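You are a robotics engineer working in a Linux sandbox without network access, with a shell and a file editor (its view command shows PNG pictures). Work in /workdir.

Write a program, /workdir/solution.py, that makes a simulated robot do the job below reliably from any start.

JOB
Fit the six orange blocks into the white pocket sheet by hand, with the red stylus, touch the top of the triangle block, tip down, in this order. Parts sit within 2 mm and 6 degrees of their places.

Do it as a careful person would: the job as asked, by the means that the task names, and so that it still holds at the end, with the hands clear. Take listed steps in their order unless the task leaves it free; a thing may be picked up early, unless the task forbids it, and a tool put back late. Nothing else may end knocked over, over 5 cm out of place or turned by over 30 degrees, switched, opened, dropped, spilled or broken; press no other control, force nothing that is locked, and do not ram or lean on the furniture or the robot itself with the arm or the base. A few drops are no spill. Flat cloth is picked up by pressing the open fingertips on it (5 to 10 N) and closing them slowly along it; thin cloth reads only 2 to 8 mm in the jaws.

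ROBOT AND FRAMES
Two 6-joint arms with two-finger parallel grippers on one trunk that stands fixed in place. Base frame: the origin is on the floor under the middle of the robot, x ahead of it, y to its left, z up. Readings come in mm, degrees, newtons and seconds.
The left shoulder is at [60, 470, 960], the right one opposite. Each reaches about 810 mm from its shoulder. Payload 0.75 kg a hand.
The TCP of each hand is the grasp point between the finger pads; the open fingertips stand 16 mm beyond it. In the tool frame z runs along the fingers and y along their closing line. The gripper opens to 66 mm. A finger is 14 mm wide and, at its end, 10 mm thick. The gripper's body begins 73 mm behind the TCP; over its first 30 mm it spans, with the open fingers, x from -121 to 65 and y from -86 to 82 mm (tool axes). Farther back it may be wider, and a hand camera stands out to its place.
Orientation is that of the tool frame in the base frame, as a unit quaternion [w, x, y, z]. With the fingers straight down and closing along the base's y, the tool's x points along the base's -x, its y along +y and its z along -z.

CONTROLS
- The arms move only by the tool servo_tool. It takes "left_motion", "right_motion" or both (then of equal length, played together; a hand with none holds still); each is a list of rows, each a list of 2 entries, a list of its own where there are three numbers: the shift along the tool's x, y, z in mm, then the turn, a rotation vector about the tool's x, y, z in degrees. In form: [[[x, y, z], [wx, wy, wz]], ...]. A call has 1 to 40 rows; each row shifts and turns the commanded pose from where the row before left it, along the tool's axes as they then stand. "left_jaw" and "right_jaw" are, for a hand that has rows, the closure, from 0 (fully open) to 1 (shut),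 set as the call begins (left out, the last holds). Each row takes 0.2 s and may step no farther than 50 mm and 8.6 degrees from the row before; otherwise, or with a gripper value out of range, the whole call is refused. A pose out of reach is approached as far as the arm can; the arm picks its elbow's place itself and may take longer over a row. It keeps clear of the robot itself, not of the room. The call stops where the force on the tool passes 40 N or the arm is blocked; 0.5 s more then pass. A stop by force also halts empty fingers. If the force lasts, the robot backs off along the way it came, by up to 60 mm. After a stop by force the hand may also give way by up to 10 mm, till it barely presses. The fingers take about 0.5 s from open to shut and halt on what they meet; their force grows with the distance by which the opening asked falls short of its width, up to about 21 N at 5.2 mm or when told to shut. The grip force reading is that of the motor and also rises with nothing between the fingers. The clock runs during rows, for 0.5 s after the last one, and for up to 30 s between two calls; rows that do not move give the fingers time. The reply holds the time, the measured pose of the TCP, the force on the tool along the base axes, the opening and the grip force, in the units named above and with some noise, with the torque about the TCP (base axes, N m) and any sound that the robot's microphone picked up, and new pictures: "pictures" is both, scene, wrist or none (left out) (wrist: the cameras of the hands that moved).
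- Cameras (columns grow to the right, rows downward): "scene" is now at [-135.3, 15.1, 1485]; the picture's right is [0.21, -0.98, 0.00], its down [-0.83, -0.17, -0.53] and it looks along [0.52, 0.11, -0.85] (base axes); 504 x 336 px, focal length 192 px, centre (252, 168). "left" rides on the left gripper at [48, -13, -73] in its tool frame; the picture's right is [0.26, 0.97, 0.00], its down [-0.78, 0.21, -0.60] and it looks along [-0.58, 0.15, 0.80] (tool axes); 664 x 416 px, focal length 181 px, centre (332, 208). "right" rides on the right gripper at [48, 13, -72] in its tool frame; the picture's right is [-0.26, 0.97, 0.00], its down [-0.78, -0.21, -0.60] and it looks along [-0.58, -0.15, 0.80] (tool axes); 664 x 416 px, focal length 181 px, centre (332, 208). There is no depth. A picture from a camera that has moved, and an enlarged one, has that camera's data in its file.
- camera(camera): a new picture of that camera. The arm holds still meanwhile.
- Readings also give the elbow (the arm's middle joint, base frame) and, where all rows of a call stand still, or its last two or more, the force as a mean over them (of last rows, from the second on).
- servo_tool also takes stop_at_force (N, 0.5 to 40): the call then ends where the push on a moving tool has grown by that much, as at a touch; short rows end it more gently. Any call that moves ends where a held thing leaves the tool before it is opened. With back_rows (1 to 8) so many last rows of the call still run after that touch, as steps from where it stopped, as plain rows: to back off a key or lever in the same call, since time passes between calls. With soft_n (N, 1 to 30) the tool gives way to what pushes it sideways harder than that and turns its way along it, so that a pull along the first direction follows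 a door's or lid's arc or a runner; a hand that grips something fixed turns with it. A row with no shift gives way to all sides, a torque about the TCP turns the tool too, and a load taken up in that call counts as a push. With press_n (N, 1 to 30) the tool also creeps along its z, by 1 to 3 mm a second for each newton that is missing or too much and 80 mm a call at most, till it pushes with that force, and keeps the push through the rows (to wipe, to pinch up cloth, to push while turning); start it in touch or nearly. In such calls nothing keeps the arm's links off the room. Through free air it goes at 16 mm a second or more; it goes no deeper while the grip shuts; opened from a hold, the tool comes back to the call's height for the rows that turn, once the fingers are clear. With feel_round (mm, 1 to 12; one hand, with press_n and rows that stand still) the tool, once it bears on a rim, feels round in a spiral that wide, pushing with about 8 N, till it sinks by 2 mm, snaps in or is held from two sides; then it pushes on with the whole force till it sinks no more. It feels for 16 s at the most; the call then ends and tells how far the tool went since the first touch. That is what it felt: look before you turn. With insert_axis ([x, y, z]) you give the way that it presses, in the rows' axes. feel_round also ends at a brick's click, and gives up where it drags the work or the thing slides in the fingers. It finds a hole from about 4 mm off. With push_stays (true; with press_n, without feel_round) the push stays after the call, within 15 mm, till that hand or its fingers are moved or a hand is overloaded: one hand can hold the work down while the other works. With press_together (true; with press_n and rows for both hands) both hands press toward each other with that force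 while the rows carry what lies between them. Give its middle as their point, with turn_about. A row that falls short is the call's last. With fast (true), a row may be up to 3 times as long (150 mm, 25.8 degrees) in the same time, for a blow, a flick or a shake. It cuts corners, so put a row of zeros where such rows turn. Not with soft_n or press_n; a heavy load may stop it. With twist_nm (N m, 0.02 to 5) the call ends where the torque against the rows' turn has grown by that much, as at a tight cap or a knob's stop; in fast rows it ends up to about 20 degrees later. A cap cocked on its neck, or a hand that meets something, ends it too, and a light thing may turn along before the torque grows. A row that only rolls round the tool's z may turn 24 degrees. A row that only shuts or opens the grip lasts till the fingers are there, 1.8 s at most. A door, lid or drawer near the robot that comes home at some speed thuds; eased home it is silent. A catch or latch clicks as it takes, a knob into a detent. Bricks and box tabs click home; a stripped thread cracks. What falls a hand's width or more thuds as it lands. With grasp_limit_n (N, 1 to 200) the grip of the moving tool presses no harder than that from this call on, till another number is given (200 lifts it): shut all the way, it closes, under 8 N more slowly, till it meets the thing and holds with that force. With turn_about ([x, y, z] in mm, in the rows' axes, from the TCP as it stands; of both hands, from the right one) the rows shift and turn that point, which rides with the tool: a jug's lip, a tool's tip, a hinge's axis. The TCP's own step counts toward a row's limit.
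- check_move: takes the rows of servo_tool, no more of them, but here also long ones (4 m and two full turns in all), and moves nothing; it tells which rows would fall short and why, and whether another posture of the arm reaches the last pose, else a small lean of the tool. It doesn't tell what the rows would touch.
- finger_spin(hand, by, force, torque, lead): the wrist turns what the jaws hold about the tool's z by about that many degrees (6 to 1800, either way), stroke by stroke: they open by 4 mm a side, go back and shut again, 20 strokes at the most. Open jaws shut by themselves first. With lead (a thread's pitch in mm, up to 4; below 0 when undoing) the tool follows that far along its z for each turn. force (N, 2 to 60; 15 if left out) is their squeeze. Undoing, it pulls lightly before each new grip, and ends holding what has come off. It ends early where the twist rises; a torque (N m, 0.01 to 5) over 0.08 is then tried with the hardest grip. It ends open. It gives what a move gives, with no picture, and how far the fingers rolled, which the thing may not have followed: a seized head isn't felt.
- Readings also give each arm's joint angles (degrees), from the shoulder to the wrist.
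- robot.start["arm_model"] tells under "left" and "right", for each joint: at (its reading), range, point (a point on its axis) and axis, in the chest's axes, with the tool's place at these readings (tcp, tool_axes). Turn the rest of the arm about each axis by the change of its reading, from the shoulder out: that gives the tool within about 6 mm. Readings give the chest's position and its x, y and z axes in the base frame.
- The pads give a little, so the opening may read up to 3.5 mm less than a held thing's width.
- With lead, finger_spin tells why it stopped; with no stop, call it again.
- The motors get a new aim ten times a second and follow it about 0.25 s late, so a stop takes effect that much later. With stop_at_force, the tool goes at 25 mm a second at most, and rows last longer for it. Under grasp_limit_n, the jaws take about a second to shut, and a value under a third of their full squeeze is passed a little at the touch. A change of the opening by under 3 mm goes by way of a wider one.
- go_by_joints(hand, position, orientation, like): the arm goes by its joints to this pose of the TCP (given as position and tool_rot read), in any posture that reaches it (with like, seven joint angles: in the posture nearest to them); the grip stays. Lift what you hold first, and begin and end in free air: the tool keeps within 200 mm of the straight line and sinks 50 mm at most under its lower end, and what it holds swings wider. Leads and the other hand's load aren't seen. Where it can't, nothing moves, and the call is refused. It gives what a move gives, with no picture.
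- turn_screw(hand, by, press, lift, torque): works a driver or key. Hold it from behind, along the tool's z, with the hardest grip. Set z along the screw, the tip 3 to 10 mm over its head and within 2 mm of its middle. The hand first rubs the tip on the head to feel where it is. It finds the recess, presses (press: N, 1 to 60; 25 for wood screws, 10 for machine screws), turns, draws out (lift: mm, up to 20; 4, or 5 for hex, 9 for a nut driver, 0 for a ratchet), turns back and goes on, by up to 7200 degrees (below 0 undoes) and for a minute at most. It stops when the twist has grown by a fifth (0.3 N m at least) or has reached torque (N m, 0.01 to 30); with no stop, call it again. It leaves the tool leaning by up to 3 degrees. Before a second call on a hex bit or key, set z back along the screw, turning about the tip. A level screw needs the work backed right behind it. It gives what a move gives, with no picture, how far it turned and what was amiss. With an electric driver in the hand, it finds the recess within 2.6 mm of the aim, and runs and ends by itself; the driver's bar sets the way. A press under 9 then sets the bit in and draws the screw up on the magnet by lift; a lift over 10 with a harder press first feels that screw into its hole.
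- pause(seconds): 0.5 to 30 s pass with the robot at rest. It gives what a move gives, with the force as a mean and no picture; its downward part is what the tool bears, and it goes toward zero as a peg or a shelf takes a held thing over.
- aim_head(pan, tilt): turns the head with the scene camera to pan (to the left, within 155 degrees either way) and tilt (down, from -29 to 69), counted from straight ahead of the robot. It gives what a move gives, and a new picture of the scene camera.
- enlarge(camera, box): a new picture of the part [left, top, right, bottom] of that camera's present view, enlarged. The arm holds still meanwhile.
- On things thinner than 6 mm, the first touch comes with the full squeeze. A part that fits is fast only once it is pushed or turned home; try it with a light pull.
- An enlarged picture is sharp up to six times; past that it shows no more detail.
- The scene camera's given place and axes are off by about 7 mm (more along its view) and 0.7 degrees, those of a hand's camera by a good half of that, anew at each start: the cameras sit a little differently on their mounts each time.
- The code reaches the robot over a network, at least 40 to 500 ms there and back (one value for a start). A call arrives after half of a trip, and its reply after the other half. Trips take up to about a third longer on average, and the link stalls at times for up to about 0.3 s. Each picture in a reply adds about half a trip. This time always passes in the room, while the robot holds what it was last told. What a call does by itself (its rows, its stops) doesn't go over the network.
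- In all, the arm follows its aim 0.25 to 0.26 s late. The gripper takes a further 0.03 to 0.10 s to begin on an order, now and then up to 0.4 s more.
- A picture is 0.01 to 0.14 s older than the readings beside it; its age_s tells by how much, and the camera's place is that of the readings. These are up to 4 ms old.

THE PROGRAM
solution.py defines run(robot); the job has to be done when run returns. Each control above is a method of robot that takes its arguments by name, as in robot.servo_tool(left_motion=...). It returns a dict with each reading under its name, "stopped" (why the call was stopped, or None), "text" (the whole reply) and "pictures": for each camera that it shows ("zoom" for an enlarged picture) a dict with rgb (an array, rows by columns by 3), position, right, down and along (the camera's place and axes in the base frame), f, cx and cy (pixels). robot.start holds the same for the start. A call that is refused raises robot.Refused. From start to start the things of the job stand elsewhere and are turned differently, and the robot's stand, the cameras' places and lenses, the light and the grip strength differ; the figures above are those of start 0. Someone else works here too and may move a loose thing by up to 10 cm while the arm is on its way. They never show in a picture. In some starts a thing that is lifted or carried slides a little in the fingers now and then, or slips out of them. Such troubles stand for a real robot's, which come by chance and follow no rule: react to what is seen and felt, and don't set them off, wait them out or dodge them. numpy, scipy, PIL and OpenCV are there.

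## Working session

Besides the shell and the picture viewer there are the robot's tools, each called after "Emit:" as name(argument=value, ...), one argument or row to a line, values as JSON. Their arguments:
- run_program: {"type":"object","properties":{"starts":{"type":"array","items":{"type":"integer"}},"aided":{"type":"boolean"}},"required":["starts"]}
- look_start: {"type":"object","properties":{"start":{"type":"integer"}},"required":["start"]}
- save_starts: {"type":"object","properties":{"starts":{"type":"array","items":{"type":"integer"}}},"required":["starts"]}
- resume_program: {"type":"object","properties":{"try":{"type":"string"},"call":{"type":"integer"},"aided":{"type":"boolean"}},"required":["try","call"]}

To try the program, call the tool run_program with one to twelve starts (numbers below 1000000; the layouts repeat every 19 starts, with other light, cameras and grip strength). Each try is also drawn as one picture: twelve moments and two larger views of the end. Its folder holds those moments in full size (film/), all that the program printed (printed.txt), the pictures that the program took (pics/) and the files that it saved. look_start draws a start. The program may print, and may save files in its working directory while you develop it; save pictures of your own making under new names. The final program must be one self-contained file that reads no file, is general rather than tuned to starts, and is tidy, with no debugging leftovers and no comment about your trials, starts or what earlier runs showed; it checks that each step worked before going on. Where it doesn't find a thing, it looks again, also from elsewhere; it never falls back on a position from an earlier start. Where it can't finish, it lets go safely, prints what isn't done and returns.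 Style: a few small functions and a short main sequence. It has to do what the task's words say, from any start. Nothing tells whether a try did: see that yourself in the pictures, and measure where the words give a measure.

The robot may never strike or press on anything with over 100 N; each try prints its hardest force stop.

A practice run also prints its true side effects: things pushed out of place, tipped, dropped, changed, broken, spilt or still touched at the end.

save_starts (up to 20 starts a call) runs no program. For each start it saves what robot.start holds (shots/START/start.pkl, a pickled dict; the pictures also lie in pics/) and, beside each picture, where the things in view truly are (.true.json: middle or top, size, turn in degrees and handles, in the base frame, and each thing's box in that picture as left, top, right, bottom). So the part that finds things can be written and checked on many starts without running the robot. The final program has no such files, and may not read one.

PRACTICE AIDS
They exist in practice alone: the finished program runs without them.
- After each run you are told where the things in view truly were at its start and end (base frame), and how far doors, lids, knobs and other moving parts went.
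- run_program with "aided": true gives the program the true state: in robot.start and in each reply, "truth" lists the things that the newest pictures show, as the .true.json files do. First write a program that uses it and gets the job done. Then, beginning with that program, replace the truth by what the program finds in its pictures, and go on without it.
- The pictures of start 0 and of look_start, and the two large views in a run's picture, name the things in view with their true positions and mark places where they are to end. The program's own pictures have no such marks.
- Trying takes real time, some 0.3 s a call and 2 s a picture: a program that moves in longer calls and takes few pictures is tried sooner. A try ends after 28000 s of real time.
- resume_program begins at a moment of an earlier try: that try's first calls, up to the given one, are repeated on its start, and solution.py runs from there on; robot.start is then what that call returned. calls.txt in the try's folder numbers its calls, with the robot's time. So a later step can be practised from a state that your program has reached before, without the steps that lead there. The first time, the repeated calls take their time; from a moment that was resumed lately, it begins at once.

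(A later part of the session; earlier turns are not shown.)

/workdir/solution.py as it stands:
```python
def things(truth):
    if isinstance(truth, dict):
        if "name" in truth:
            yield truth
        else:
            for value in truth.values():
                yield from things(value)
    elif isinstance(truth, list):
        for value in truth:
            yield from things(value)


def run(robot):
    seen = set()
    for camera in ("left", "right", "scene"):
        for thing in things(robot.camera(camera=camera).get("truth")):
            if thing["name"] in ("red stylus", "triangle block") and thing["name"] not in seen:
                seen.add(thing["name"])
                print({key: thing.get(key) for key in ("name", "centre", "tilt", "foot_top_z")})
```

Emit:
resume_program(
  try="057_start112",
  call=407,
  aided=true,
)

```text
start 112: the program ran to its end; ended at 672 s after 3 calls; force stops 0; side effects: none; picture: runs/058_start112/film.png
truly, at the start (base frame, mm): square block middle [515.0, -95.0, 763.0], turned -84.0 degrees; triangle block middle [496.0, -256.0, 759.0], turned -47.0 degrees; semicircle block middle [380.0, -83.0, 759.0], turned -88.0 degrees; pentagon block middle [517.0, -31.0, 763.0], turned -95.0 degrees; diamond block middle [466.0, -99.0, 763.0], turned -96.0 degrees; trapezoid block middle [624.0, -142.0, 759.0], turned -146.0 degrees; red stylus middle [598.0, -77.0, 808.0], turned -94.0 degrees; block tray middle [480.0, -95.0, 754.0], turned -90.0 degrees; pocket sheet middle [505.0, 145.0, 756.0], turned -90.0 degrees; stylus stand middle [599.0, -77.0, 772.0], turned -94.0 degrees; right latch lever middle [671.0, -45.0, 822.0], turned to -0.0 degrees (shut 0.0, open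 110.0); carrying handle middle [669.0, 115.0, 789.0], turned to -0.0 degrees (shut 0.0, open 90.0); right latch loop middle [671.0, -45.0, 809.0], turned to 0.0 degrees (shut 0.0, open 170.0); power switch middle [673.0, -123.0, 805.0], turned to 12.0 degrees (shut -12.0, open 12.0); left latch lever middle [671.0, 275.0, 822.0], turned to -0.0 degrees (shut 0.0, open 110.0)
truly, at the end (base frame, mm): square block middle [474.0, 214.0, 765.0], turned 57.0 degrees; triangle block middle [550.0, 147.0, 765.0], turned -66.0 degrees; semicircle block middle [546.0, 73.0, 765.0], turned -129.0 degrees; pentagon block middle [475.0, 75.0, 765.0], turned -70.0 degrees; diamond block middle [546.0, 213.0, 765.0], turned -38.0 degrees; trapezoid block middle [473.0, 144.0, 765.0], turned -62.0 degrees; red stylus middle [539.0, 136.0, 823.0], turned -51.0 degrees; pocket sheet middle [509.0, 144.0, 756.0], turned -90.0 degrees; carrying handle middle [669.0, 115.0, 789.0], turned to -0.0 degrees (shut 0.0, open 90.0); left latch lever middle [671.0, 275.0, 822.0], turned to -0.0 degrees (shut 0.0, open 110.0); right latch lever middle [671.0, -45.0, 822.0], turned to -0.0 degrees (shut 0.0, open 110.0); block tray middle [481.0, -95.0, 754.0], turned -90.0 degrees; power switch middle [673.0, -123.0, 805.0], turned to 12.0 degrees (shut -12.0, open 12.0); stop button rim middle [739.0, -146.0, 854.0], turned to -0.0 degrees (shut 0.0, open 50.0); square piece middle [881.0, 25.0, 840.0], turned -123.0 degrees; barrel plug middle [874.0, 272.0, 841.0], turned -93.0 degrees
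truly, parts that move: right latch lever turns from 0 (shut) to 110 (open) degrees: -0 at the start, -0 to -0 on the way, -0 at the end; carrying handle turns from 0 (shut) to 90 (open) degrees: -0 at the start, -0 to -0 on the way, -0 at the end; right latch loop turns from 0 (shut) to 170 (open) degrees: 0 at the start, 0 to 0 on the way, 0 at the end; power switch turns from -12 (shut) to 12 (open) degrees: 12 at the start, 12 to 12 on the way, 12 at the end; left latch lever turns from 0 (shut) to 110 (open) degrees: -0 at the start, -0 to -0 on the way, -0 at the end; left latch loop turns from 0 (shut) to 170 (open) degrees: 0 at the start, 0 to 0 on the way, 0 at the end; stop button rim turns from 0 (shut) to 50 (open) degrees: -0 at the start, -0 to -0 on the way, -0 at the end; emergency stop button slides from 0 (shut) to 4 (open) mm: -0 at the start, -0 to -0 on the way, -0 at the end
{'name': 'triangle block', 'centre': [550.0, 147.0, 765.0], 'tilt': 0, 'foot_top_z': [756.0, 774.0]}
{'name': 'red stylus', 'centre': [539.0, 136.0, 823.0], 'tilt': 13, 'foot_top_z': [772.0, 874.0]}
```

Emit:
resume_program(
  try="057_start105",
  call=322,
  aided=true,
)

```text
start 105: the program ran to its end; ended at 509 s after 3 calls; force stops 0; side effects: none; picture: runs/059_start105/film.png
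truly, at the start (base frame, mm): square block middle [343.0, -83.0, 763.0], turned -82.0 degrees; triangle block middle [266.0, -272.0, 759.0], turned 46.0 degrees; semicircle block middle [272.0, -22.0, 763.0], turned -76.0 degrees; pentagon block middle [342.0, -19.0, 763.0], turned -93.0 degrees; diamond block middle [253.0, -137.0, 763.0], turned 79.0 degrees; trapezoid block middle [432.0, -195.0, 759.0], turned 128.0 degrees; red stylus middle [478.0, -82.0, 808.0], turned -93.0 degrees; power switch middle [523.0, -123.0, 805.0], turned to 12.0 degrees (shut -12.0, open 12.0); stop button rim middle [589.0, -146.0, 854.0], turned to -0.0 degrees (shut 0.0, open 50.0); emergency stop button middle [589.0, -146.0, 854.0], slid to -0.0 (shut 0.0, open 4.0); right latch lever middle [521.0, -45.0, 822.0], turned to -0.0 degrees (shut 0.0, open 110.0); block tray middle [308.0, -85.0, 754.0], turned -88.0 degrees; stylus stand middle [478.0, -82.0, 772.0], turned -93.0 degrees; pocket sheet middle [355.0, 145.0, 756.0], turned -90.0 degrees; keypad cord middle [582.0, -250.0, 760.0]; capture key middle [586.0, -319.0, 776.0], slid to -0.0 (shut 0.0, open 3.0)
truly, at the end (base frame, mm): square block middle [321.0, 214.0, 765.0], turned -123.0 degrees; triangle block middle [388.0, 147.0, 765.0], turned 54.0 degrees; semicircle block middle [393.0, 73.0, 765.0], turned -128.0 degrees; pentagon block middle [322.0, 75.0, 765.0], turned -70.0 degrees; diamond block middle [393.0, 214.0, 765.0], turned 142.0 degrees; trapezoid block middle [320.0, 144.0, 765.0], turned -62.0 degrees; red stylus middle [392.0, 142.0, 824.0], turned -54.0 degrees; pocket sheet middle [356.0, 144.0, 756.0], turned -90.0 degrees; carrying handle middle [519.0, 115.0, 789.0], turned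 to -0.0 degrees (shut 0.0, open 90.0); left latch lever middle [521.0, 275.0, 822.0], turned to -0.0 degrees (shut 0.0, open 110.0); left latch loop middle [521.0, 275.0, 809.0], turned to 0.0 degrees (shut 0.0, open 170.0); right latch lever middle [521.0, -45.0, 822.0], turned to -0.0 degrees (shut 0.0, open 110.0); right latch loop middle [521.0, -45.0, 809.0], turned to 0.0 degrees (shut 0.0, open 170.0); stylus stand middle [478.0, -82.0, 772.0], turned -93.0 degrees; block tray middle [307.0, -85.0, 754.0], turned -88.0 degrees; power switch middle [523.0, -123.0, 805.0], turned to 12.0 degrees (shut -12.0, open 12.0)
truly, parts that move: power switch turns from -12 (shut) to 12 (open) degrees: 12 at the start, 12 to 12 on the way, 12 at the end; stop button rim turns from 0 (shut) to 50 (open) degrees: -0 at the start, -0 to -0 on the way, -0 at the end; emergency stop button slides from 0 (shut) to 4 (open) mm: -0 at the start, -0 to -0 on the way, -0 at the end; right latch lever turns from 0 (shut) to 110 (open) degrees: -0 at the start, -0 to -0 on the way, -0 at the end; capture key slides from 0 (shut) to 3 (open) mm: -0 at the start, -0 to -0 on the way, -0 at the end; left latch lever turns from 0 (shut) to 110 (open) degrees: -0 at the start, -0 to -0 on the way, -0 at the end; left latch loop turns from 0 (shut) to 170 (open) degrees: 0 at the start, 0 to 0 on the way, 0 at the end; save key slides from 0 (shut) to 3 (open) mm: -0 at the start, -0 to -0 on the way, -0 at the end
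{'name': 'triangle block', 'centre': [388.0, 147.0, 765.0], 'tilt': 0, 'foot_top_z': [756.0, 774.0]}
{'name': 'red stylus', 'centre': [392.0, 142.0, 824.0], 'tilt': 0, 'foot_top_z': [774.0, 874.0]}
```

Emit:
resume_program(
  try="057_start106",
  call=328,
  aided=true,
)

```text
start 106: the program ran to its end; ended at 513 s after 3 calls; force stops 0; side effects: none; picture: runs/060_start106/film.png
truly, at the start (base frame, mm): square block middle [465.0, -95.0, 763.0], turned -84.0 degrees; triangle block middle [431.0, -276.0, 759.0], turned -35.0 degrees; semicircle block middle [329.0, -20.0, 759.0], turned -7.0 degrees; pentagon block middle [467.0, -31.0, 763.0], turned -95.0 degrees; diamond block middle [395.0, -95.0, 763.0], turned -6.0 degrees; trapezoid block middle [542.0, -256.0, 759.0], turned -144.0 degrees; red stylus middle [569.0, -49.0, 808.0], turned -77.0 degrees; pocket sheet middle [455.0, 145.0, 756.0], turned -90.0 degrees; block tray middle [430.0, -95.0, 754.0], turned -90.0 degrees; carrying handle middle [619.0, 115.0, 789.0], turned to -0.0 degrees (shut 0.0, open 90.0); stylus stand middle [569.0, -49.0, 772.0], turned -77.0 degrees; right latch lever middle [621.0, -45.0, 822.0], turned to -0.0 degrees (shut 0.0, open 110.0); power switch middle [623.0, -123.0, 805.0], turned to 12.0 degrees (shut -12.0, open 12.0); right latch loop middle [621.0, -45.0, 809.0], turned to 0.0 degrees (shut 0.0, open 170.0); left latch lever middle [621.0, 275.0, 822.0], turned to -0.0 degrees (shut 0.0, open 110.0); left latch loop middle [621.0, 275.0, 809.0], turned to 0.0 degrees (shut 0.0, open 170.0)
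truly, at the end (base frame, mm): square block middle [418.0, 214.0, 771.0], turned -33.0 degrees; triangle block middle [486.0, 137.0, 765.0], turned 54.0 degrees; semicircle block middle [491.0, 63.0, 765.0], turned -128.0 degrees; pentagon block middle [420.0, 65.0, 765.0], turned -70.0 degrees; trapezoid block middle [418.0, 141.0, 771.0], turned -61.0 degrees; red stylus middle [491.0, 144.0, 824.0], turned -93.0 degrees; pocket sheet middle [455.0, 134.0, 756.0], turned -90.0 degrees; carrying handle middle [619.0, 115.0, 789.0], turned to -0.0 degrees (shut 0.0, open 90.0); stylus stand middle [571.0, -49.0, 772.0], turned -77.0 degrees; block tray middle [427.0, -93.0, 754.0], turned -90.0 degrees; square piece middle [831.0, 25.0, 840.0], turned -123.0 degrees; white sheet middle [849.0, 0.0, 836.0], turned -90.0 degrees; ribbon cable middle [871.0, 336.0, 869.0], turned to 0.0 degrees (shut -70.0, open 70.0); touch pointer middle [635.0, -575.0, 755.0], turned -90.0 degrees
truly, parts that move: carrying handle turns from 0 (shut) to 90 (open) degrees: -0 at the start, -0 to -0 on the way, -0 at the end; right latch lever turns from 0 (shut) to 110 (open) degrees: -0 at the start, -0 to -0 on the way, -0 at the end; power switch turns from -12 (shut) to 12 (open) degrees: 12 at the start, 12 to 12 on the way, 12 at the end; right latch loop turns from 0 (shut) to 170 (open) degrees: 0 at the start, 0 to 0 on the way, 0 at the end; left latch lever turns from 0 (shut) to 110 (open) degrees: -0 at the start, -0 to -0 on the way, -0 at the end; left latch loop turns from 0 (shut) to 170 (open) degrees: 0 at the start, 0 to 0 on the way, 0 at the end; stop button rim turns from 0 (shut) to 50 (open) degrees: -0 at the start, -0 to -0 on the way, -0 at the end;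 emergency stop button slides from 0 (shut) to 4 (open) mm: -0 at the start, -0 to -0 on the way, -0 at the end
{'name': 'triangle block', 'centre': [486.0, 137.0, 765.0], 'tilt': 1, 'foot_top_z': [755.0, 774.0]}
{'name': 'red stylus', 'centre': [491.0, 144.0, 824.0], 'tilt': 0, 'foot_top_z': [773.0, 874.0]}
```

Emit:
resume_program(
  try="057_start107",
  call=271,
  aided=true,
)

```text
start 107: the program ran to its end; ended at 493 s after 3 calls; force stops 0; side effects: none; picture: runs/061_start107/film.png
truly, at the start (base frame, mm): square block middle [465.0, -45.0, 763.0], turned -84.0 degrees; triangle block middle [325.0, -140.0, 759.0], turned 9.0 degrees; semicircle block middle [412.0, 12.0, 763.0], turned 83.0 degrees; pentagon block middle [467.0, 19.0, 763.0], turned -95.0 degrees; diamond block middle [333.0, -26.0, 759.0], turned 38.0 degrees; trapezoid block middle [463.0, -165.0, 759.0], turned 39.0 degrees; red stylus middle [562.0, 12.0, 808.0], turned -96.0 degrees; pocket sheet middle [455.0, 195.0, 756.0], turned -90.0 degrees; left latch lever middle [621.0, 325.0, 822.0], turned to -0.0 degrees (shut 0.0, open 110.0); left latch loop middle [621.0, 325.0, 809.0], turned to 0.0 degrees (shut 0.0, open 170.0); block tray middle [430.0, -45.0, 754.0], turned -90.0 degrees; carrying handle middle [619.0, 165.0, 789.0], turned to -0.0 degrees (shut 0.0, open 90.0); right latch lever middle [621.0, 5.0, 822.0], turned to -0.0 degrees (shut 0.0, open 110.0); stylus stand middle [562.0, 12.0, 772.0], turned -96.0 degrees; right latch loop middle [621.0, 5.0, 809.0], turned to 0.0 degrees (shut 0.0, open 170.0); power switch middle [623.0, -73.0, 805.0], turned to 12.0 degrees (shut -12.0, open 12.0)
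truly, at the end (base frame, mm): square block middle [422.0, 264.0, 765.0], turned 57.0 degrees; triangle block middle [489.0, 196.0, 765.0], turned 54.0 degrees; semicircle block middle [494.0, 122.0, 765.0], turned -128.0 degrees; pentagon block middle [422.0, 124.0, 765.0], turned -70.0 degrees; diamond block middle [493.0, 264.0, 765.0], turned -38.0 degrees; trapezoid block middle [421.0, 194.0, 765.0], turned -62.0 degrees; red stylus middle [493.0, 198.0, 824.0], turned -109.0 degrees; pocket sheet middle [457.0, 193.0, 756.0], turned -90.0 degrees; carrying handle middle [619.0, 165.0, 789.0], turned to -0.0 degrees (shut 0.0, open 90.0); left latch loop middle [621.0, 325.0, 809.0], turned to 0.0 degrees (shut 0.0, open 170.0); stylus stand middle [562.0, 13.0, 772.0], turned -96.0 degrees; right latch lever middle [621.0, 5.0, 822.0], turned to -0.0 degrees (shut 0.0, open 110.0); block tray middle [430.0, -45.0, 754.0], turned -90.0 degrees; barrel plug middle [824.0, 322.0, 841.0], turned -93.0 degrees; stop button rim middle [689.0, -96.0, 854.0], turned to -0.0 degrees (shut 0.0, open 50.0); square piece middle [831.0, 75.0, 840.0], turned -123.0 degrees
truly, parts that move: left latch lever turns from 0 (shut) to 110 (open) degrees: -0 at the start, -0 to -0 on the way, -0 at the end; left latch loop turns from 0 (shut) to 170 (open) degrees: 0 at the start, 0 to 0 on the way, 0 at the end; carrying handle turns from 0 (shut) to 90 (open) degrees: -0 at the start, -0 to -0 on the way, -0 at the end; right latch lever turns from 0 (shut) to 110 (open) degrees: -0 at the start, -0 to -0 on the way, -0 at the end; right latch loop turns from 0 (shut) to 170 (open) degrees: 0 at the start, 0 to 0 on the way, 0 at the end; power switch turns from -12 (shut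) to 12 (open) degrees: 12 at the start, 12 to 12 on the way, 12 at the end; stop button rim turns from 0 (shut) to 50 (open) degrees: -0 at the start, -0 to -0 on the way, -0 at the end; emergency stop button slides from 0 (shut) to 4 (open) mm: -0 at the start, -0 to -0 on the way, -0 at the end
{'name': 'triangle block', 'centre': [489.0, 196.0, 765.0], 'tilt': 0, 'foot_top_z': [756.0, 774.0]}
{'name': 'red stylus', 'centre': [493.0, 198.0, 824.0], 'tilt': 0, 'foot_top_z': [774.0, 874.0]}
```

Emit:
resume_program(
  try="057_start108",
  call=268,
  aided=true,
)

```text
start 108: the program ran to its end; ended at 420 s after 3 calls; force stops 0; side effects: none; picture: runs/062_start108/film.png
truly, at the start (base frame, mm): square block middle [365.0, -95.0, 763.0], turned -84.0 degrees; triangle block middle [247.0, -206.0, 759.0], turned -23.0 degrees; semicircle block middle [240.0, -15.0, 759.0], turned -102.0 degrees; pentagon block middle [355.0, -38.0, 763.0], turned -164.0 degrees; diamond block middle [295.0, -95.0, 763.0], turned -6.0 degrees; trapezoid block middle [444.0, -219.0, 759.0], turned -149.0 degrees; red stylus middle [484.0, -68.0, 808.0], turned -119.0 degrees; pocket sheet middle [355.0, 145.0, 756.0], turned -90.0 degrees; block tray middle [330.0, -95.0, 754.0], turned -90.0 degrees; carrying handle middle [519.0, 115.0, 789.0], turned to -0.0 degrees (shut 0.0, open 90.0); power switch middle [523.0, -123.0, 805.0], turned to 12.0 degrees (shut -12.0, open 12.0); right latch lever middle [521.0, -45.0, 822.0], turned to -0.0 degrees (shut 0.0, open 110.0); left latch lever middle [521.0, 275.0, 822.0], turned to -0.0 degrees (shut 0.0, open 110.0); left latch loop middle [521.0, 275.0, 809.0], turned to 0.0 degrees (shut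 0.0, open 170.0); stop button rim middle [589.0, -146.0, 854.0], turned to -0.0 degrees (shut 0.0, open 50.0); emergency stop button middle [589.0, -146.0, 854.0], slid to -0.0 (shut 0.0, open 4.0)
truly, at the end (base frame, mm): square block middle [319.0, 216.0, 765.0], turned -123.0 degrees; triangle block middle [386.0, 149.0, 765.0], turned 54.0 degrees; semicircle block middle [393.0, 76.0, 769.0], turned -125.0 degrees; pentagon block middle [320.0, 74.0, 765.0], turned -142.0 degrees; diamond block middle [391.0, 216.0, 765.0], turned -38.0 degrees; trapezoid block middle [319.0, 146.0, 765.0], turned -62.0 degrees; red stylus middle [392.0, 149.0, 824.0], turned -82.0 degrees; pocket sheet middle [355.0, 145.0, 756.0], turned -90.0 degrees; carrying handle middle [519.0, 115.0, 789.0], turned to -0.0 degrees (shut 0.0, open 90.0); left latch lever middle [521.0, 275.0, 822.0], turned to -0.0 degrees (shut 0.0, open 110.0); right latch lever middle [521.0, -45.0, 822.0], turned to -0.0 degrees (shut 0.0, open 110.0); block tray middle [330.0, -95.0, 754.0], turned -90.0 degrees; stop button rim middle [589.0, -146.0, 854.0], turned to -0.0 degrees (shut 0.0, open 50.0); square piece middle [731.0, 25.0, 840.0], turned -123.0 degrees; white sheet middle [749.0, 0.0, 836.0], turned -90.0 degrees; black supply lead middle [740.0, 326.0, 861.0]
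truly, parts that move: carrying handle turns from 0 (shut) to 90 (open) degrees: -0 at the start, -0 to -0 on the way, -0 at the end; power switch turns from -12 (shut) to 12 (open) degrees: 12 at the start, 12 to 12 on the way, 12 at the end; right latch lever turns from 0 (shut) to 110 (open) degrees: -0 at the start, -0 to -0 on the way, -0 at the end; left latch lever turns from 0 (shut) to 110 (open) degrees: -0 at the start, -0 to -0 on the way, -0 at the end; left latch loop turns from 0 (shut) to 170 (open) degrees: 0 at the start, 0 to 0 on the way, 0 at the end; stop button rim turns from 0 (shut) to 50 (open) degrees: -0 at the start, -0 to -0 on the way, -0 at the end; emergency stop button slides from 0 (shut) to 4 (open) mm: -0 at the start, -0 to -0 on the way, -0 at the end; teach key slides from 0 (shut) to 3 (open) mm: -0 at the start, -0 to -0 on the way, -0 at the end
{'name': 'triangle block', 'centre': [386.0, 149.0, 765.0], 'tilt': 0, 'foot_top_z': [756.0, 774.0]}
{'name': 'red stylus', 'centre': [392.0, 149.0, 824.0], 'tilt': 0, 'foot_top_z': [774.0, 874.0]}
```

Emit:
resume_program(
  try="057_start109",
  call=349,
  aided=true,
)

```text
start 109: the program ran to its end; ended at 663 s after 3 calls; force stops 0; side effects: block square on the floor; picture: runs/063_start109/film.png
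truly, at the start (base frame, mm): square block middle [465.0, -195.0, 763.0], turned -84.0 degrees; triangle block middle [409.0, -221.0, 763.0], turned -83.0 degrees; semicircle block middle [332.0, -100.0, 759.0], turned 91.0 degrees; pentagon block middle [436.0, -129.0, 763.0], turned 33.0 degrees; diamond block middle [334.0, -185.0, 759.0], turned 96.0 degrees; trapezoid block middle [547.0, -306.0, 759.0], turned -171.0 degrees; red stylus middle [563.0, -204.0, 808.0], turned -88.0 degrees; pocket sheet middle [455.0, 45.0, 756.0], turned -90.0 degrees; carrying handle middle [619.0, 15.0, 789.0], turned to -0.0 degrees (shut 0.0, open 90.0); block tray middle [430.0, -195.0, 754.0], turned -90.0 degrees; left latch lever middle [621.0, 175.0, 822.0], turned to -0.0 degrees (shut 0.0, open 110.0); left latch loop middle [621.0, 175.0, 809.0], turned to 0.0 degrees (shut 0.0, open 170.0); stylus stand middle [563.0, -204.0, 772.0], turned -88.0 degrees; power switch middle [623.0, -223.0, 805.0], turned to 12.0 degrees (shut -12.0, open 12.0); capture key middle [686.0, -419.0, 776.0], slid to -0.0 (shut 0.0, open 3.0); teach key middle [686.0, -453.0, 776.0], slid to -0.0 (shut 0.0, open 3.0)
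truly, at the end (base frame, mm): triangle block middle [486.0, 49.0, 765.0], turned 54.0 degrees; semicircle block middle [492.0, -26.0, 765.0], turned -128.0 degrees; pentagon block middle [417.0, -25.0, 765.0], turned 75.0 degrees; diamond block middle [492.0, 114.0, 765.0], turned 142.0 degrees; trapezoid block middle [419.0, 45.0, 765.0], turned -63.0 degrees; red stylus middle [490.0, 45.0, 824.0], turned -72.0 degrees; pocket sheet middle [455.0, 45.0, 756.0], turned -90.0 degrees; carrying handle middle [619.0, 15.0, 789.0], turned to -0.0 degrees (shut 0.0, open 90.0); left latch lever middle [621.0, 175.0, 822.0], turned to -0.0 degrees (shut 0.0, open 110.0); right latch loop middle [621.0, -145.0, 809.0], turned to 0.0 degrees (shut 0.0, open 170.0); block tray middle [428.0, -194.0, 754.0], turned -89.0 degrees; stylus stand middle [563.0, -204.0, 772.0], turned -88.0 degrees; square piece middle [831.0, -75.0, 840.0], turned -123.0 degrees; white sheet middle [850.0, -100.0, 836.0], turned -90.0 degrees; red supply lead middle [835.0, 227.0, 859.0]; black supply lead middle [840.0, 226.0, 861.0]
truly, parts that move: carrying handle turns from 0 (shut) to 90 (open) degrees: -0 at the start, -0 to -0 on the way, -0 at the end; left latch lever turns from 0 (shut) to 110 (open) degrees: -0 at the start, -0 to -0 on the way, -0 at the end; left latch loop turns from 0 (shut) to 170 (open) degrees: 0 at the start, 0 to 0 on the way, 0 at the end; power switch turns from -12 (shut) to 12 (open) degrees: 12 at the start, 12 to 12 on the way, 12 at the end; capture key slides from 0 (shut) to 3 (open) mm: -0 at the start, -0 to -0 on the way, -0 at the end; teach key slides from 0 (shut) to 3 (open) mm: -0 at the start, -0 to -0 on the way, -0 at the end; calibrate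 key slides from 0 (shut) to 3 (open) mm: -0 at the start, -0 to -0 on the way, -0 at the end; save key slides from 0 (shut) to 3 (open) mm: -0 at the start, -0 to -0 on the way, -0 at the end
{'name': 'triangle block', 'centre': [486.0, 49.0, 765.0], 'tilt': 0, 'foot_top_z': [756.0, 774.0]}
{'name': 'red stylus', 'centre': [490.0, 45.0, 824.0], 'tilt': 0, 'foot_top_z': [774.0, 874.0]}
```

Emit:
resume_program(
  try="057_start110",
  call=337,
  aided=true,
)

```text
start 110: the program ran to its end; ended at 592 s after 3 calls; force stops 0; side effects: none; picture: runs/064_start110/film.png
truly, at the start (base frame, mm): square block middle [481.0, -37.0, 763.0], turned -85.0 degrees; triangle block middle [407.0, -123.0, 763.0], turned -124.0 degrees; semicircle block middle [413.0, 28.0, 763.0], turned -79.0 degrees; pentagon block middle [484.0, 27.0, 763.0], turned -96.0 degrees; diamond block middle [320.0, -74.0, 759.0], turned 120.0 degrees; trapezoid block middle [577.0, -183.0, 759.0], turned 170.0 degrees; red stylus middle [569.0, -27.0, 808.0], turned -93.0 degrees; block tray middle [446.0, -36.0, 754.0], turned -91.0 degrees; power switch middle [623.0, -73.0, 805.0], turned to 12.0 degrees (shut -12.0, open 12.0); pocket sheet middle [455.0, 195.0, 756.0], turned -90.0 degrees; stylus stand middle [569.0, -28.0, 772.0], turned -93.0 degrees; right latch lever middle [621.0, 5.0, 822.0], turned to -0.0 degrees (shut 0.0, open 110.0); stop button rim middle [689.0, -96.0, 854.0], turned to -0.0 degrees (shut 0.0, open 50.0); emergency stop button middle [689.0, -96.0, 854.0], slid to -0.0 (shut 0.0, open 4.0); keypad cord middle [682.0, -200.0, 760.0]; capture key middle [686.0, -269.0, 776.0], slid to -0.0 (shut 0.0, open 3.0)
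truly, at the end (base frame, mm): square block middle [419.0, 265.0, 768.0], turned -34.0 degrees; triangle block middle [499.0, 197.0, 765.0], turned -66.0 degrees; semicircle block middle [494.0, 123.0, 765.0], turned -128.0 degrees; pentagon block middle [422.0, 125.0, 765.0], turned -70.0 degrees; diamond block middle [492.0, 265.0, 765.0], turned 142.0 degrees; trapezoid block middle [421.0, 194.0, 765.0], turned -62.0 degrees; red stylus middle [492.0, 195.0, 824.0], turned -45.0 degrees; pocket sheet middle [456.0, 194.0, 756.0], turned -90.0 degrees; carrying handle middle [619.0, 165.0, 789.0], turned to -0.0 degrees (shut 0.0, open 90.0); left latch loop middle [621.0, 325.0, 809.0], turned to 0.0 degrees (shut 0.0, open 170.0); right latch lever middle [621.0, 5.0, 822.0], turned to -0.0 degrees (shut 0.0, open 110.0); right latch loop middle [621.0, 5.0, 809.0], turned to 0.0 degrees (shut 0.0, open 170.0); stylus stand middle [569.0, -27.0, 772.0], turned -93.0 degrees; block tray middle [447.0, -37.0, 754.0], turned -91.0 degrees; power switch middle [623.0, -73.0, 805.0], turned to 12.0 degrees (shut -12.0, open 12.0); stop button rim middle [689.0, -96.0, 854.0], turned to -0.0 degrees (shut 0.0, open 50.0)
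truly, parts that move: power switch turns from -12 (shut) to 12 (open) degrees: 12 at the start, 12 to 12 on the way, 12 at the end; right latch lever turns from 0 (shut) to 110 (open) degrees: -0 at the start, -0 to -0 on the way, -0 at the end; stop button rim turns from 0 (shut) to 50 (open) degrees: -0 at the start, -0 to -0 on the way, -0 at the end; emergency stop button slides from 0 (shut) to 4 (open) mm: -0 at the start, -0 to -0 on the way, -0 at the end; capture key slides from 0 (shut) to 3 (open) mm: -0 at the start, -0 to -0 on the way, -0 at the end; teach key slides from 0 (shut) to 3 (open) mm: -0 at the start, -0 to -0 on the way, -0 at the end; left latch lever turns from 0 (shut) to 110 (open) degrees: -0 at the start, -0 to -0 on the way, -0 at the end; left latch loop turns from 0 (shut) to 170 (open) degrees: 0 at the start, 0 to 0 on the way, 0 at the end
{'name': 'triangle block', 'centre': [499.0, 197.0, 765.0], 'tilt': 0, 'foot_top_z': [756.0, 774.0]}
{'name': 'red stylus', 'centre': [492.0, 195.0, 824.0], 'tilt': 1, 'foot_top_z': [773.0, 874.0]}
```

Emit:
resume_program(
  try="057_start111",
  call=274,
  aided=true,
)

```text
start 111: the program ran to its end; ended at 506 s after 3 calls; force stops 0; side effects: none; picture: runs/065_start111/film.png
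truly, at the start (base frame, mm): square block middle [370.0, -104.0, 763.0], turned -64.0 degrees; triangle block middle [257.0, -147.0, 759.0], turned 34.0 degrees; semicircle block middle [222.0, -24.0, 759.0], turned 37.0 degrees; pentagon block middle [322.0, 39.0, 763.0], turned -165.0 degrees; diamond block middle [300.0, -33.0, 763.0], turned -7.0 degrees; trapezoid block middle [468.0, -187.0, 759.0], turned -172.0 degrees; red stylus middle [474.0, -47.0, 808.0], turned -69.0 degrees; pocket sheet middle [355.0, 195.0, 756.0], turned -90.0 degrees; carrying handle middle [519.0, 165.0, 789.0], turned to -0.0 degrees (shut 0.0, open 90.0); right latch lever middle [521.0, 5.0, 822.0], turned to -0.0 degrees (shut 0.0, open 110.0); block tray middle [335.0, -33.0, 754.0], turned -91.0 degrees; power switch middle [523.0, -73.0, 805.0], turned to 12.0 degrees (shut -12.0, open 12.0); left latch lever middle [521.0, 325.0, 822.0], turned to -0.0 degrees (shut 0.0, open 110.0); stop button rim middle [589.0, -96.0, 854.0], turned to -0.0 degrees (shut 0.0, open 50.0); emergency stop button middle [589.0, -96.0, 854.0], slid to -0.0 (shut 0.0, open 4.0); stylus stand middle [474.0, -47.0, 772.0], turned -69.0 degrees
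truly, at the end (base frame, mm): square block middle [317.0, 262.0, 768.0], turned -123.0 degrees; triangle block middle [386.0, 198.0, 765.0], turned 54.0 degrees; semicircle block middle [391.0, 123.0, 765.0], turned -128.0 degrees; pentagon block middle [320.0, 123.0, 765.0], turned -142.0 degrees; diamond block middle [390.0, 265.0, 765.0], turned -38.0 degrees; trapezoid block middle [318.0, 194.0, 765.0], turned -62.0 degrees; red stylus middle [393.0, 194.0, 823.0], turned -94.0 degrees; pocket sheet middle [354.0, 194.0, 756.0], turned -90.0 degrees; carrying handle middle [519.0, 165.0, 789.0], turned to -0.0 degrees (shut 0.0, open 90.0); right latch lever middle [521.0, 5.0, 822.0], turned to -0.0 degrees (shut 0.0, open 110.0); right latch loop middle [521.0, 5.0, 809.0], turned to 0.0 degrees (shut 0.0, open 170.0); block tray middle [335.0, -33.0, 754.0], turned -91.0 degrees; stylus stand middle [474.0, -47.0, 772.0], turned -69.0 degrees; power switch middle [523.0, -73.0, 805.0], turned to 12.0 degrees (shut -12.0, open 12.0); touch pointer middle [535.0, -525.0, 755.0], turned -90.0 degrees; stop button rim middle [589.0, -96.0, 854.0], turned to -0.0 degrees (shut 0.0, open 50.0)
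truly, parts that move: carrying handle turns from 0 (shut) to 90 (open) degrees: -0 at the start, -0 to -0 on the way, -0 at the end; right latch lever turns from 0 (shut) to 110 (open) degrees: -0 at the start, -0 to -0 on the way, -0 at the end; power switch turns from -12 (shut) to 12 (open) degrees: 12 at the start, 12 to 12 on the way, 12 at the end; left latch lever turns from 0 (shut) to 110 (open) degrees: -0 at the start, -0 to -0 on the way, -0 at the end; stop button rim turns from 0 (shut) to 50 (open) degrees: -0 at the start, -0 to -0 on the way, -0 at the end; emergency stop button slides from 0 (shut) to 4 (open) mm: -0 at the start, -0 to -0 on the way, -0 at the end; save key slides from 0 (shut) to 3 (open) mm: -0 at the start, -0 to -0 on the way, -0 at the end; calibrate key slides from 0 (shut) to 3 (open) mm: -0 at the start, -0 to -0 on the way, -0 at the end
{'name': 'triangle block', 'centre': [386.0, 198.0, 765.0], 'tilt': 0, 'foot_top_z': [756.0, 774.0]}
{'name': 'red stylus', 'centre': [393.0, 194.0, 823.0], 'tilt': 7, 'foot_top_z': [773.0, 874.0]}
```

Emit:
resume_program(
  try="057_start113",
  call=391,
  aided=true,
)

```text
start 113: the program ran to its end; ended at 750 s after 3 calls; force stops 0; side effects: none; picture: runs/066_start113/film.png
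truly, at the start (base frame, mm): square block middle [519.0, -177.0, 763.0], turned 107.0 degrees; triangle block middle [439.0, -285.0, 759.0], turned 93.0 degrees; semicircle block middle [446.0, -81.0, 763.0], turned -78.0 degrees; pentagon block middle [517.0, -81.0, 763.0], turned -95.0 degrees; diamond block middle [445.0, -145.0, 763.0], turned -6.0 degrees; trapezoid block middle [614.0, -250.0, 759.0], turned 80.0 degrees; red stylus middle [622.0, -125.0, 808.0], turned -71.0 degrees; pocket sheet middle [505.0, 95.0, 756.0], turned -90.0 degrees; block tray middle [480.0, -145.0, 754.0], turned -90.0 degrees; carrying handle middle [669.0, 65.0, 789.0], turned to -0.0 degrees (shut 0.0, open 90.0); left latch lever middle [671.0, 225.0, 822.0], turned to -0.0 degrees (shut 0.0, open 110.0); left latch loop middle [671.0, 225.0, 809.0], turned to 0.0 degrees (shut 0.0, open 170.0); power switch middle [673.0, -173.0, 805.0], turned to 12.0 degrees (shut -12.0, open 12.0); stylus stand middle [622.0, -125.0, 772.0], turned -71.0 degrees; right latch lever middle [671.0, -95.0, 822.0], turned to -0.0 degrees (shut 0.0, open 110.0); right latch loop middle [671.0, -95.0, 809.0], turned to 0.0 degrees (shut 0.0, open 170.0)
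truly, at the end (base frame, mm): square block middle [471.0, 168.0, 768.0], turned 147.0 degrees; triangle block middle [543.0, 91.0, 765.0], turned 174.0 degrees; semicircle block middle [545.0, 28.0, 769.0], turned -127.0 degrees; pentagon block middle [473.0, 27.0, 765.0], turned -70.0 degrees; diamond block middle [542.0, 166.0, 765.0], turned -38.0 degrees; trapezoid block middle [472.0, 97.0, 770.0], turned -63.0 degrees; red stylus middle [543.0, 94.0, 824.0], turned -83.0 degrees; pocket sheet middle [506.0, 96.0, 756.0], turned -90.0 degrees; carrying handle middle [669.0, 65.0, 789.0], turned to -0.0 degrees (shut 0.0, open 90.0); left latch lever middle [671.0, 225.0, 822.0], turned to -0.0 degrees (shut 0.0, open 110.0); right latch lever middle [671.0, -95.0, 822.0], turned to -0.0 degrees (shut 0.0, open 110.0); block tray middle [480.0, -145.0, 754.0], turned -90.0 degrees; power switch middle [673.0, -173.0, 805.0], turned to 12.0 degrees (shut -12.0, open 12.0); stop button rim middle [739.0, -196.0, 854.0], turned to -0.0 degrees (shut 0.0, open 50.0); barrel plug middle [874.0, 222.0, 841.0], turned -93.0 degrees; square piece middle [881.0, -25.0, 840.0], turned -123.0 degrees
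truly, parts that move: carrying handle turns from 0 (shut) to 90 (open) degrees: -0 at the start, -0 to -0 on the way, -0 at the end; left latch lever turns from 0 (shut) to 110 (open) degrees: -0 at the start, -0 to -0 on the way, -0 at the end; left latch loop turns from 0 (shut) to 170 (open) degrees: 0 at the start, 0 to 0 on the way, 0 at the end; power switch turns from -12 (shut) to 12 (open) degrees: 12 at the start, 12 to 12 on the way, 12 at the end; right latch lever turns from 0 (shut) to 110 (open) degrees: -0 at the start, -0 to -0 on the way, -0 at the end; right latch loop turns from 0 (shut) to 170 (open) degrees: 0 at the start, 0 to 0 on the way, 0 at the end; stop button rim turns from 0 (shut) to 50 (open) degrees: -0 at the start, -0 to -0 on the way, -0 at the end; emergency stop button slides from 0 (shut) to 4 (open) mm: -0 at the start, -0 to -0 on the way, -0 at the end
{'name': 'triangle block', 'centre': [543.0, 91.0, 765.0], 'tilt': 0, 'foot_top_z': [756.0, 774.0]}
{'name': 'red stylus', 'centre': [543.0, 94.0, 824.0], 'tilt': 0, 'foot_top_z': [774.0, 874.0]}
```

Emit:
resume_program(
  try="057_start114",
  call=289,
  aided=true,
)

```text
start 114: the program ran to its end; ended at 523 s after 3 calls; force stops 0; side effects: none; picture: runs/067_start114/film.png
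truly, at the start (base frame, mm): square block middle [512.0, -98.0, 759.0], turned -34.0 degrees; triangle block middle [382.0, -107.0, 763.0], turned -105.0 degrees; semicircle block middle [393.0, 22.0, 763.0], turned -85.0 degrees; pentagon block middle [463.0, 13.0, 763.0], turned -102.0 degrees; diamond block middle [384.0, -42.0, 763.0], turned -13.0 degrees; trapezoid block middle [466.0, -209.0, 759.0], turned 134.0 degrees; red stylus middle [547.0, 34.0, 808.0], turned -83.0 degrees; pocket sheet middle [455.0, 195.0, 756.0], turned -90.0 degrees; block tray middle [418.0, -46.0, 754.0], turned -97.0 degrees; carrying handle middle [619.0, 165.0, 789.0], turned to -0.0 degrees (shut 0.0, open 90.0); left latch lever middle [621.0, 325.0, 822.0], turned to -0.0 degrees (shut 0.0, open 110.0); left latch loop middle [621.0, 325.0, 809.0], turned to 0.0 degrees (shut 0.0, open 170.0); stylus stand middle [547.0, 34.0, 772.0], turned -83.0 degrees; right latch lever middle [621.0, 5.0, 822.0], turned to -0.0 degrees (shut 0.0, open 110.0); right latch loop middle [621.0, 5.0, 809.0], turned to 0.0 degrees (shut 0.0, open 170.0); power switch middle [623.0, -73.0, 805.0], turned to 12.0 degrees (shut -12.0, open 12.0)
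truly, at the end (base frame, mm): square block middle [419.0, 266.0, 765.0], turned -123.0 degrees; triangle block middle [497.0, 197.0, 765.0], turned -66.0 degrees; semicircle block middle [493.0, 126.0, 768.0], turned -125.0 degrees; pentagon block middle [420.0, 124.0, 765.0], turned -142.0 degrees; diamond block middle [491.0, 266.0, 768.0], turned -40.0 degrees; trapezoid block middle [419.0, 196.0, 765.0], turned -62.0 degrees; red stylus middle [492.0, 196.0, 824.0], turned -52.0 degrees; pocket sheet middle [455.0, 195.0, 756.0], turned -90.0 degrees; carrying handle middle [619.0, 165.0, 789.0], turned to -0.0 degrees (shut 0.0, open 90.0); left latch loop middle [621.0, 325.0, 809.0], turned to 0.0 degrees (shut 0.0, open 170.0); stylus stand middle [548.0, 35.0, 772.0], turned -83.0 degrees; right latch loop middle [621.0, 5.0, 809.0], turned to 0.0 degrees (shut 0.0, open 170.0); block tray middle [418.0, -46.0, 754.0], turned -97.0 degrees; power switch middle [623.0, -73.0, 805.0], turned to 12.0 degrees (shut -12.0, open 12.0); emergency stop button middle [689.0, -96.0, 854.0], slid to -0.0 (shut 0.0, open 4.0); stop button rim middle [689.0, -96.0, 854.0], turned to -0.0 degrees (shut 0.0, open 50.0)
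truly, parts that move: carrying handle turns from 0 (shut) to 90 (open) degrees: -0 at the start, -0 to -0 on the way, -0 at the end; left latch lever turns from 0 (shut) to 110 (open) degrees: -0 at the start, -0 to -0 on the way, -0 at the end; left latch loop turns from 0 (shut) to 170 (open) degrees: 0 at the start, 0 to 0 on the way, 0 at the end; right latch lever turns from 0 (shut) to 110 (open) degrees: -0 at the start, -0 to -0 on the way, -0 at the end; right latch loop turns from 0 (shut) to 170 (open) degrees: 0 at the start, 0 to 0 on the way, 0 at the end; power switch turns from -12 (shut) to 12 (open) degrees: 12 at the start, 12 to 12 on the way, 12 at the end; stop button rim turns from 0 (shut) to 50 (open) degrees: -0 at the start, -0 to -0 on the way, -0 at the end; emergency stop button slides from 0 (shut) to 4 (open) mm: -0 at the start, -0 to -0 on the way, -0 at the end
{'name': 'triangle block', 'centre': [497.0, 197.0, 765.0], 'tilt': 0, 'foot_top_z': [756.0, 774.0]}
{'name': 'red stylus', 'centre': [492.0, 196.0, 824.0], 'tilt': 3, 'foot_top_z': [773.0, 874.0]}
```

Emit:
resume_program(
  try="057_start115",
  call=333,
  aided=true,
)

```text
start 115: the program ran to its end; ended at 546 s after 3 calls; force stops 0; side effects: none; picture: runs/068_start115/film.png
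truly, at the start (base frame, mm): square block middle [482.0, -47.0, 763.0], turned -90.0 degrees; triangle block middle [347.0, -161.0, 759.0], turned -136.0 degrees; semicircle block middle [421.0, 24.0, 763.0], turned -84.0 degrees; pentagon block middle [491.0, 16.0, 763.0], turned -101.0 degrees; diamond block middle [322.0, 22.0, 759.0], turned 108.0 degrees; trapezoid block middle [428.0, -208.0, 759.0], turned 16.0 degrees; red stylus middle [581.0, -42.0, 808.0], turned -100.0 degrees; pocket sheet middle [455.0, 195.0, 756.0], turned -90.0 degrees; left latch lever middle [621.0, 325.0, 822.0], turned to -0.0 degrees (shut 0.0, open 110.0); carrying handle middle [619.0, 165.0, 789.0], turned to -0.0 degrees (shut 0.0, open 90.0); left latch loop middle [621.0, 325.0, 809.0], turned to 0.0 degrees (shut 0.0, open 170.0); right latch lever middle [621.0, 5.0, 822.0], turned to -0.0 degrees (shut 0.0, open 110.0); right latch loop middle [621.0, 5.0, 809.0], turned to 0.0 degrees (shut 0.0, open 170.0); block tray middle [448.0, -44.0, 754.0], turned -96.0 degrees; stylus stand middle [581.0, -42.0, 772.0], turned -100.0 degrees; power switch middle [623.0, -73.0, 805.0], turned to 12.0 degrees (shut -12.0, open 12.0)
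truly, at the end (base frame, mm): square block middle [419.0, 263.0, 765.0], turned -122.0 degrees; triangle block middle [498.0, 196.0, 765.0], turned -66.0 degrees; semicircle block middle [494.0, 123.0, 765.0], turned -128.0 degrees; pentagon block middle [422.0, 124.0, 765.0], turned -70.0 degrees; diamond block middle [491.0, 264.0, 765.0], turned 142.0 degrees; trapezoid block middle [421.0, 193.0, 765.0], turned -62.0 degrees; red stylus middle [491.0, 192.0, 823.0], turned -59.0 degrees; pocket sheet middle [456.0, 194.0, 756.0], turned -90.0 degrees; carrying handle middle [619.0, 165.0, 789.0], turned to -0.0 degrees (shut 0.0, open 90.0); left latch lever middle [621.0, 325.0, 822.0], turned to -0.0 degrees (shut 0.0, open 110.0); left latch loop middle [621.0, 325.0, 809.0], turned to 0.0 degrees (shut 0.0, open 170.0); right latch lever middle [621.0, 5.0, 822.0], turned to -0.0 degrees (shut 0.0, open 110.0); right latch loop middle [621.0, 5.0, 809.0], turned to 0.0 degrees (shut 0.0, open 170.0); block tray middle [445.0, -42.0, 754.0], turned -96.0 degrees; stylus stand middle [581.0, -40.0, 772.0], turned -100.0 degrees; power switch middle [623.0, -73.0, 805.0], turned to 12.0 degrees (shut -12.0, open 12.0)
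truly, parts that move: left latch lever turns from 0 (shut) to 110 (open) degrees: -0 at the start, -0 to -0 on the way, -0 at the end; carrying handle turns from 0 (shut) to 90 (open) degrees: -0 at the start, -0 to -0 on the way, -0 at the end; left latch loop turns from 0 (shut) to 170 (open) degrees: 0 at the start, 0 to 0 on the way, 0 at the end; right latch lever turns from 0 (shut) to 110 (open) degrees: -0 at the start, -0 to -0 on the way, -0 at the end; right latch loop turns from 0 (shut) to 170 (open) degrees: 0 at the start, 0 to 0 on the way, 0 at the end; power switch turns from -12 (shut) to 12 (open) degrees: 12 at the start, 12 to 12 on the way, 12 at the end; stop button rim turns from 0 (shut) to 50 (open) degrees: -0 at the start, -0 to -0 on the way, -0 at the end; emergency stop button slides from 0 (shut) to 4 (open) mm: -0 at the start, -0 to -0 on the way, -0 at the end
{'name': 'triangle block', 'centre': [498.0, 196.0, 765.0], 'tilt': 0, 'foot_top_z': [756.0, 774.0]}
{'name': 'red stylus', 'centre': [491.0, 192.0, 823.0], 'tilt': 3, 'foot_top_z': [773.0, 874.0]}
```

Emit:
resume_program(
  try="057_start116",
  call=324,
  aided=true,
)

```text
start 116: the program ran to its end; ended at 544 s after 3 calls; force stops 0; side effects: stylus does not stay where it was left; picture: runs/069_start116/film.png
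truly, at the start (base frame, mm): square block middle [471.0, -141.0, 763.0], turned -85.0 degrees; triangle block middle [331.0, -167.0, 759.0], turned 167.0 degrees; semicircle block middle [324.0, -94.0, 759.0], turned 96.0 degrees; pentagon block middle [473.0, -77.0, 763.0], turned -96.0 degrees; diamond block middle [401.0, -140.0, 763.0], turned -7.0 degrees; trapezoid block middle [446.0, -207.0, 763.0], turned 9.0 degrees; red stylus middle [559.0, -64.0, 808.0], turned -101.0 degrees; block tray middle [436.0, -140.0, 754.0], turned -91.0 degrees; power switch middle [623.0, -173.0, 805.0], turned to 12.0 degrees (shut -12.0, open 12.0); right latch lever middle [621.0, -95.0, 822.0], turned to -0.0 degrees (shut 0.0, open 110.0); right latch loop middle [621.0, -95.0, 809.0], turned to 0.0 degrees (shut 0.0, open 170.0); pocket sheet middle [455.0, 95.0, 756.0], turned -90.0 degrees; stop button rim middle [689.0, -196.0, 854.0], turned to -0.0 degrees (shut 0.0, open 50.0); emergency stop button middle [689.0, -196.0, 854.0], slid to -0.0 (shut 0.0, open 4.0); stylus stand middle [559.0, -64.0, 772.0], turned -101.0 degrees; keypad cord middle [682.0, -300.0, 760.0]
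truly, at the end (base frame, mm): square block middle [421.0, 167.0, 765.0], turned -34.0 degrees; triangle block middle [476.0, 100.0, 771.0], turned -86.0 degrees; semicircle block middle [494.0, 25.0, 765.0], turned -128.0 degrees; pentagon block middle [422.0, 28.0, 765.0], turned -71.0 degrees; diamond block middle [494.0, 166.0, 765.0], turned -39.0 degrees; trapezoid block middle [421.0, 97.0, 765.0], turned -63.0 degrees; red stylus middle [493.0, 94.0, 814.0], turned -102.0 degrees; pocket sheet middle [457.0, 97.0, 756.0], turned -91.0 degrees; carrying handle middle [619.0, 65.0, 789.0], turned to -0.0 degrees (shut 0.0, open 90.0); stylus stand middle [559.0, -63.0, 772.0], turned -100.0 degrees; left latch lever middle [621.0, 225.0, 822.0], turned to -0.0 degrees (shut 0.0, open 110.0); block tray middle [436.0, -140.0, 754.0], turned -91.0 degrees; stop button rim middle [689.0, -196.0, 854.0], turned to -0.0 degrees (shut 0.0, open 50.0); square piece middle [831.0, -25.0, 840.0], turned -123.0 degrees; white sheet middle [849.0, -50.0, 836.0], turned -90.0 degrees; ribbon cable middle [878.0, 230.0, 842.0], turned to 0.0 degrees (shut -70.0, open 70.0)
truly, parts that move: power switch turns from -12 (shut) to 12 (open) degrees: 12 at the start, 12 to 12 on the way, 12 at the end; right latch lever turns from 0 (shut) to 110 (open) degrees: -0 at the start, -0 to -0 on the way, -0 at the end; right latch loop turns from 0 (shut) to 170 (open) degrees: 0 at the start, 0 to 0 on the way, 0 at the end; stop button rim turns from 0 (shut) to 50 (open) degrees: -0 at the start, -0 to -0 on the way, -0 at the end; emergency stop button slides from 0 (shut) to 4 (open) mm: -0 at the start, -0 to -0 on the way, -0 at the end; capture key slides from 0 (shut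) to 3 (open) mm: -0 at the start, -0 to -0 on the way, -0 at the end; left latch lever turns from 0 (shut) to 110 (open) degrees: -0 at the start, -0 to -0 on the way, -0 at the end; carrying handle turns from 0 (shut) to 90 (open) degrees: -0 at the start, -0 to -0 on the way, -0 at the end
{'name': 'triangle block', 'centre': [476.0, 100.0, 771.0], 'tilt': 0, 'foot_top_z': [762.0, 780.0]}
{'name': 'red stylus', 'centre': [493.0, 94.0, 814.0], 'tilt': 1, 'foot_top_z': [764.0, 864.0]}
```

```bash
cd /workdir; cp tmp/final_c.py solution.py; cmp solution.py runs/057_start105/solution.py && echo restored
```

```text
restored
```

```bash
cd /workdir; for s in 109 113 116; do echo $s; ls runs/057_start$s/pics | grep png | tail -22 | tr '\n' ' '; echo; done; sed -n 305,330p runs/057_start116/calls.txt | tr '\n' ';'; echo; ls runs/063_start109 runs/063_start109/film; head -5 runs/063_start109/calls.txt; cat runs/057_start109/printed.txt; cat tmp/g.py
```

```text
109
343_zoom.png 345_zoom.png 349_zoom.png 353_zoom.png 354_zoom.png 356_zoom.png 357_zoom.png 368_scene.png 369_zoom.png 370_zoom.png 374_zoom.png 376_zoom.png 381_zoom.png 383_zoom.png 384_zoom.png 392_zoom.png 393_zoom.png 395_zoom.png 396_zoom.png 406_scene.png 407_zoom.png 408_zoom.png 
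113
378_zoom.png 380_zoom.png 385_zoom.png 389_zoom.png 390_zoom.png 392_zoom.png 393_zoom.png 404_scene.png 405_zoom.png 406_zoom.png 410_zoom.png 412_zoom.png 426_zoom.png 428_zoom.png 429_zoom.png 437_zoom.png 438_zoom.png 441_zoom.png 442_zoom.png 453_scene.png 454_zoom.png 455_zoom.png 
116
318_zoom.png 320_zoom.png 324_zoom.png 328_zoom.png 329_zoom.png 332_zoom.png 333_zoom.png 342_scene.png 343_zoom.png 344_zoom.png 348_zoom.png 351_zoom.png 357_zoom.png 359_zoom.png 360_zoom.png 367_zoom.png 368_zoom.png 371_zoom.png 372_zoom.png 382_scene.png 383_zoom.png 384_zoom.png 
305 507.6 s enlarge;306 512.6 s servo_tool;307 517.0 s servo_tool;308 517.8 s servo_tool;309 518.0 s enlarge;310 522.2 s servo_tool;311 524.5 s servo_tool;312 524.6 s enlarge;313 527.8 s servo_tool;314 529.6 s servo_tool;315 531.1 s servo_tool;316 534.0 s servo_tool;317 534.1 s enlarge;318 536.4 s servo_tool;319 536.5 s enlarge;320 537.1 s enlarge;321 539.7 s servo_tool;322 542.0 s servo_tool;323 544.1 s servo_tool;324 545.7 s pause;325 546.7 s servo_tool;326 548.5 s servo_tool;327 548.6 s enlarge;328 549.6 s enlarge;329 552.2 s servo_tool;330 554.5 s servo_tool;
runs/063_start109:
calls.txt
film
film.png
pics
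printed.txt
solution.py

runs/063_start109/film:
00_0s.png
01_25s.png
02_73s.png
03_97s.png
04_126s.png
05_161s.png
06_227s.png
07_288s.png
08_356s.png
09_440s.png
10_607s.png
11_663s.png
1 1.2 s go_by_joints
2 5.2 s servo_tool
3 6.0 s go_by_joints
4 7.6 s servo_tool
5 9.2 s aim_head
Trouble: the triangle block is not where it was seen
Trouble: the left arm fell short: stopped in row 8 (left hand): the held thing left the tool; the commanded pose is now the measured one
Done.
import sys,pickle,cv2,glob,numpy as np
# g.py RUN cols width calls...  -> raw pictures montage
run=sorted(glob.glob('/workdir/runs/%s*'%sys.argv[1]))[0];start,calls=pickle.load(open(run+'/calls.pkl','rb'))
cols,w=int(sys.argv[2]),int(sys.argv[3]);ims=[]
for n in sys.argv[4:]:
    p=list(calls[int(n)-1][2]['pictures'].values())[0];im=cv2.imdecode(p['rgb'],1)[...,::-1]
    im=np.ascontiguousarray(cv2.resize(im,(w,int(w*.63)),interpolation=cv2.INTER_CUBIC));cv2.putText(im,n,(4,14),0,.5,(0,255,255),1);ims.append(im)
while len(ims)%cols:ims.append(ims[0]*0)
cv2.imwrite('/workdir/tmp/a.png',np.vstack([np.hstack(ims[i:i+cols]) for i in range(0,len(ims),cols)]))
```

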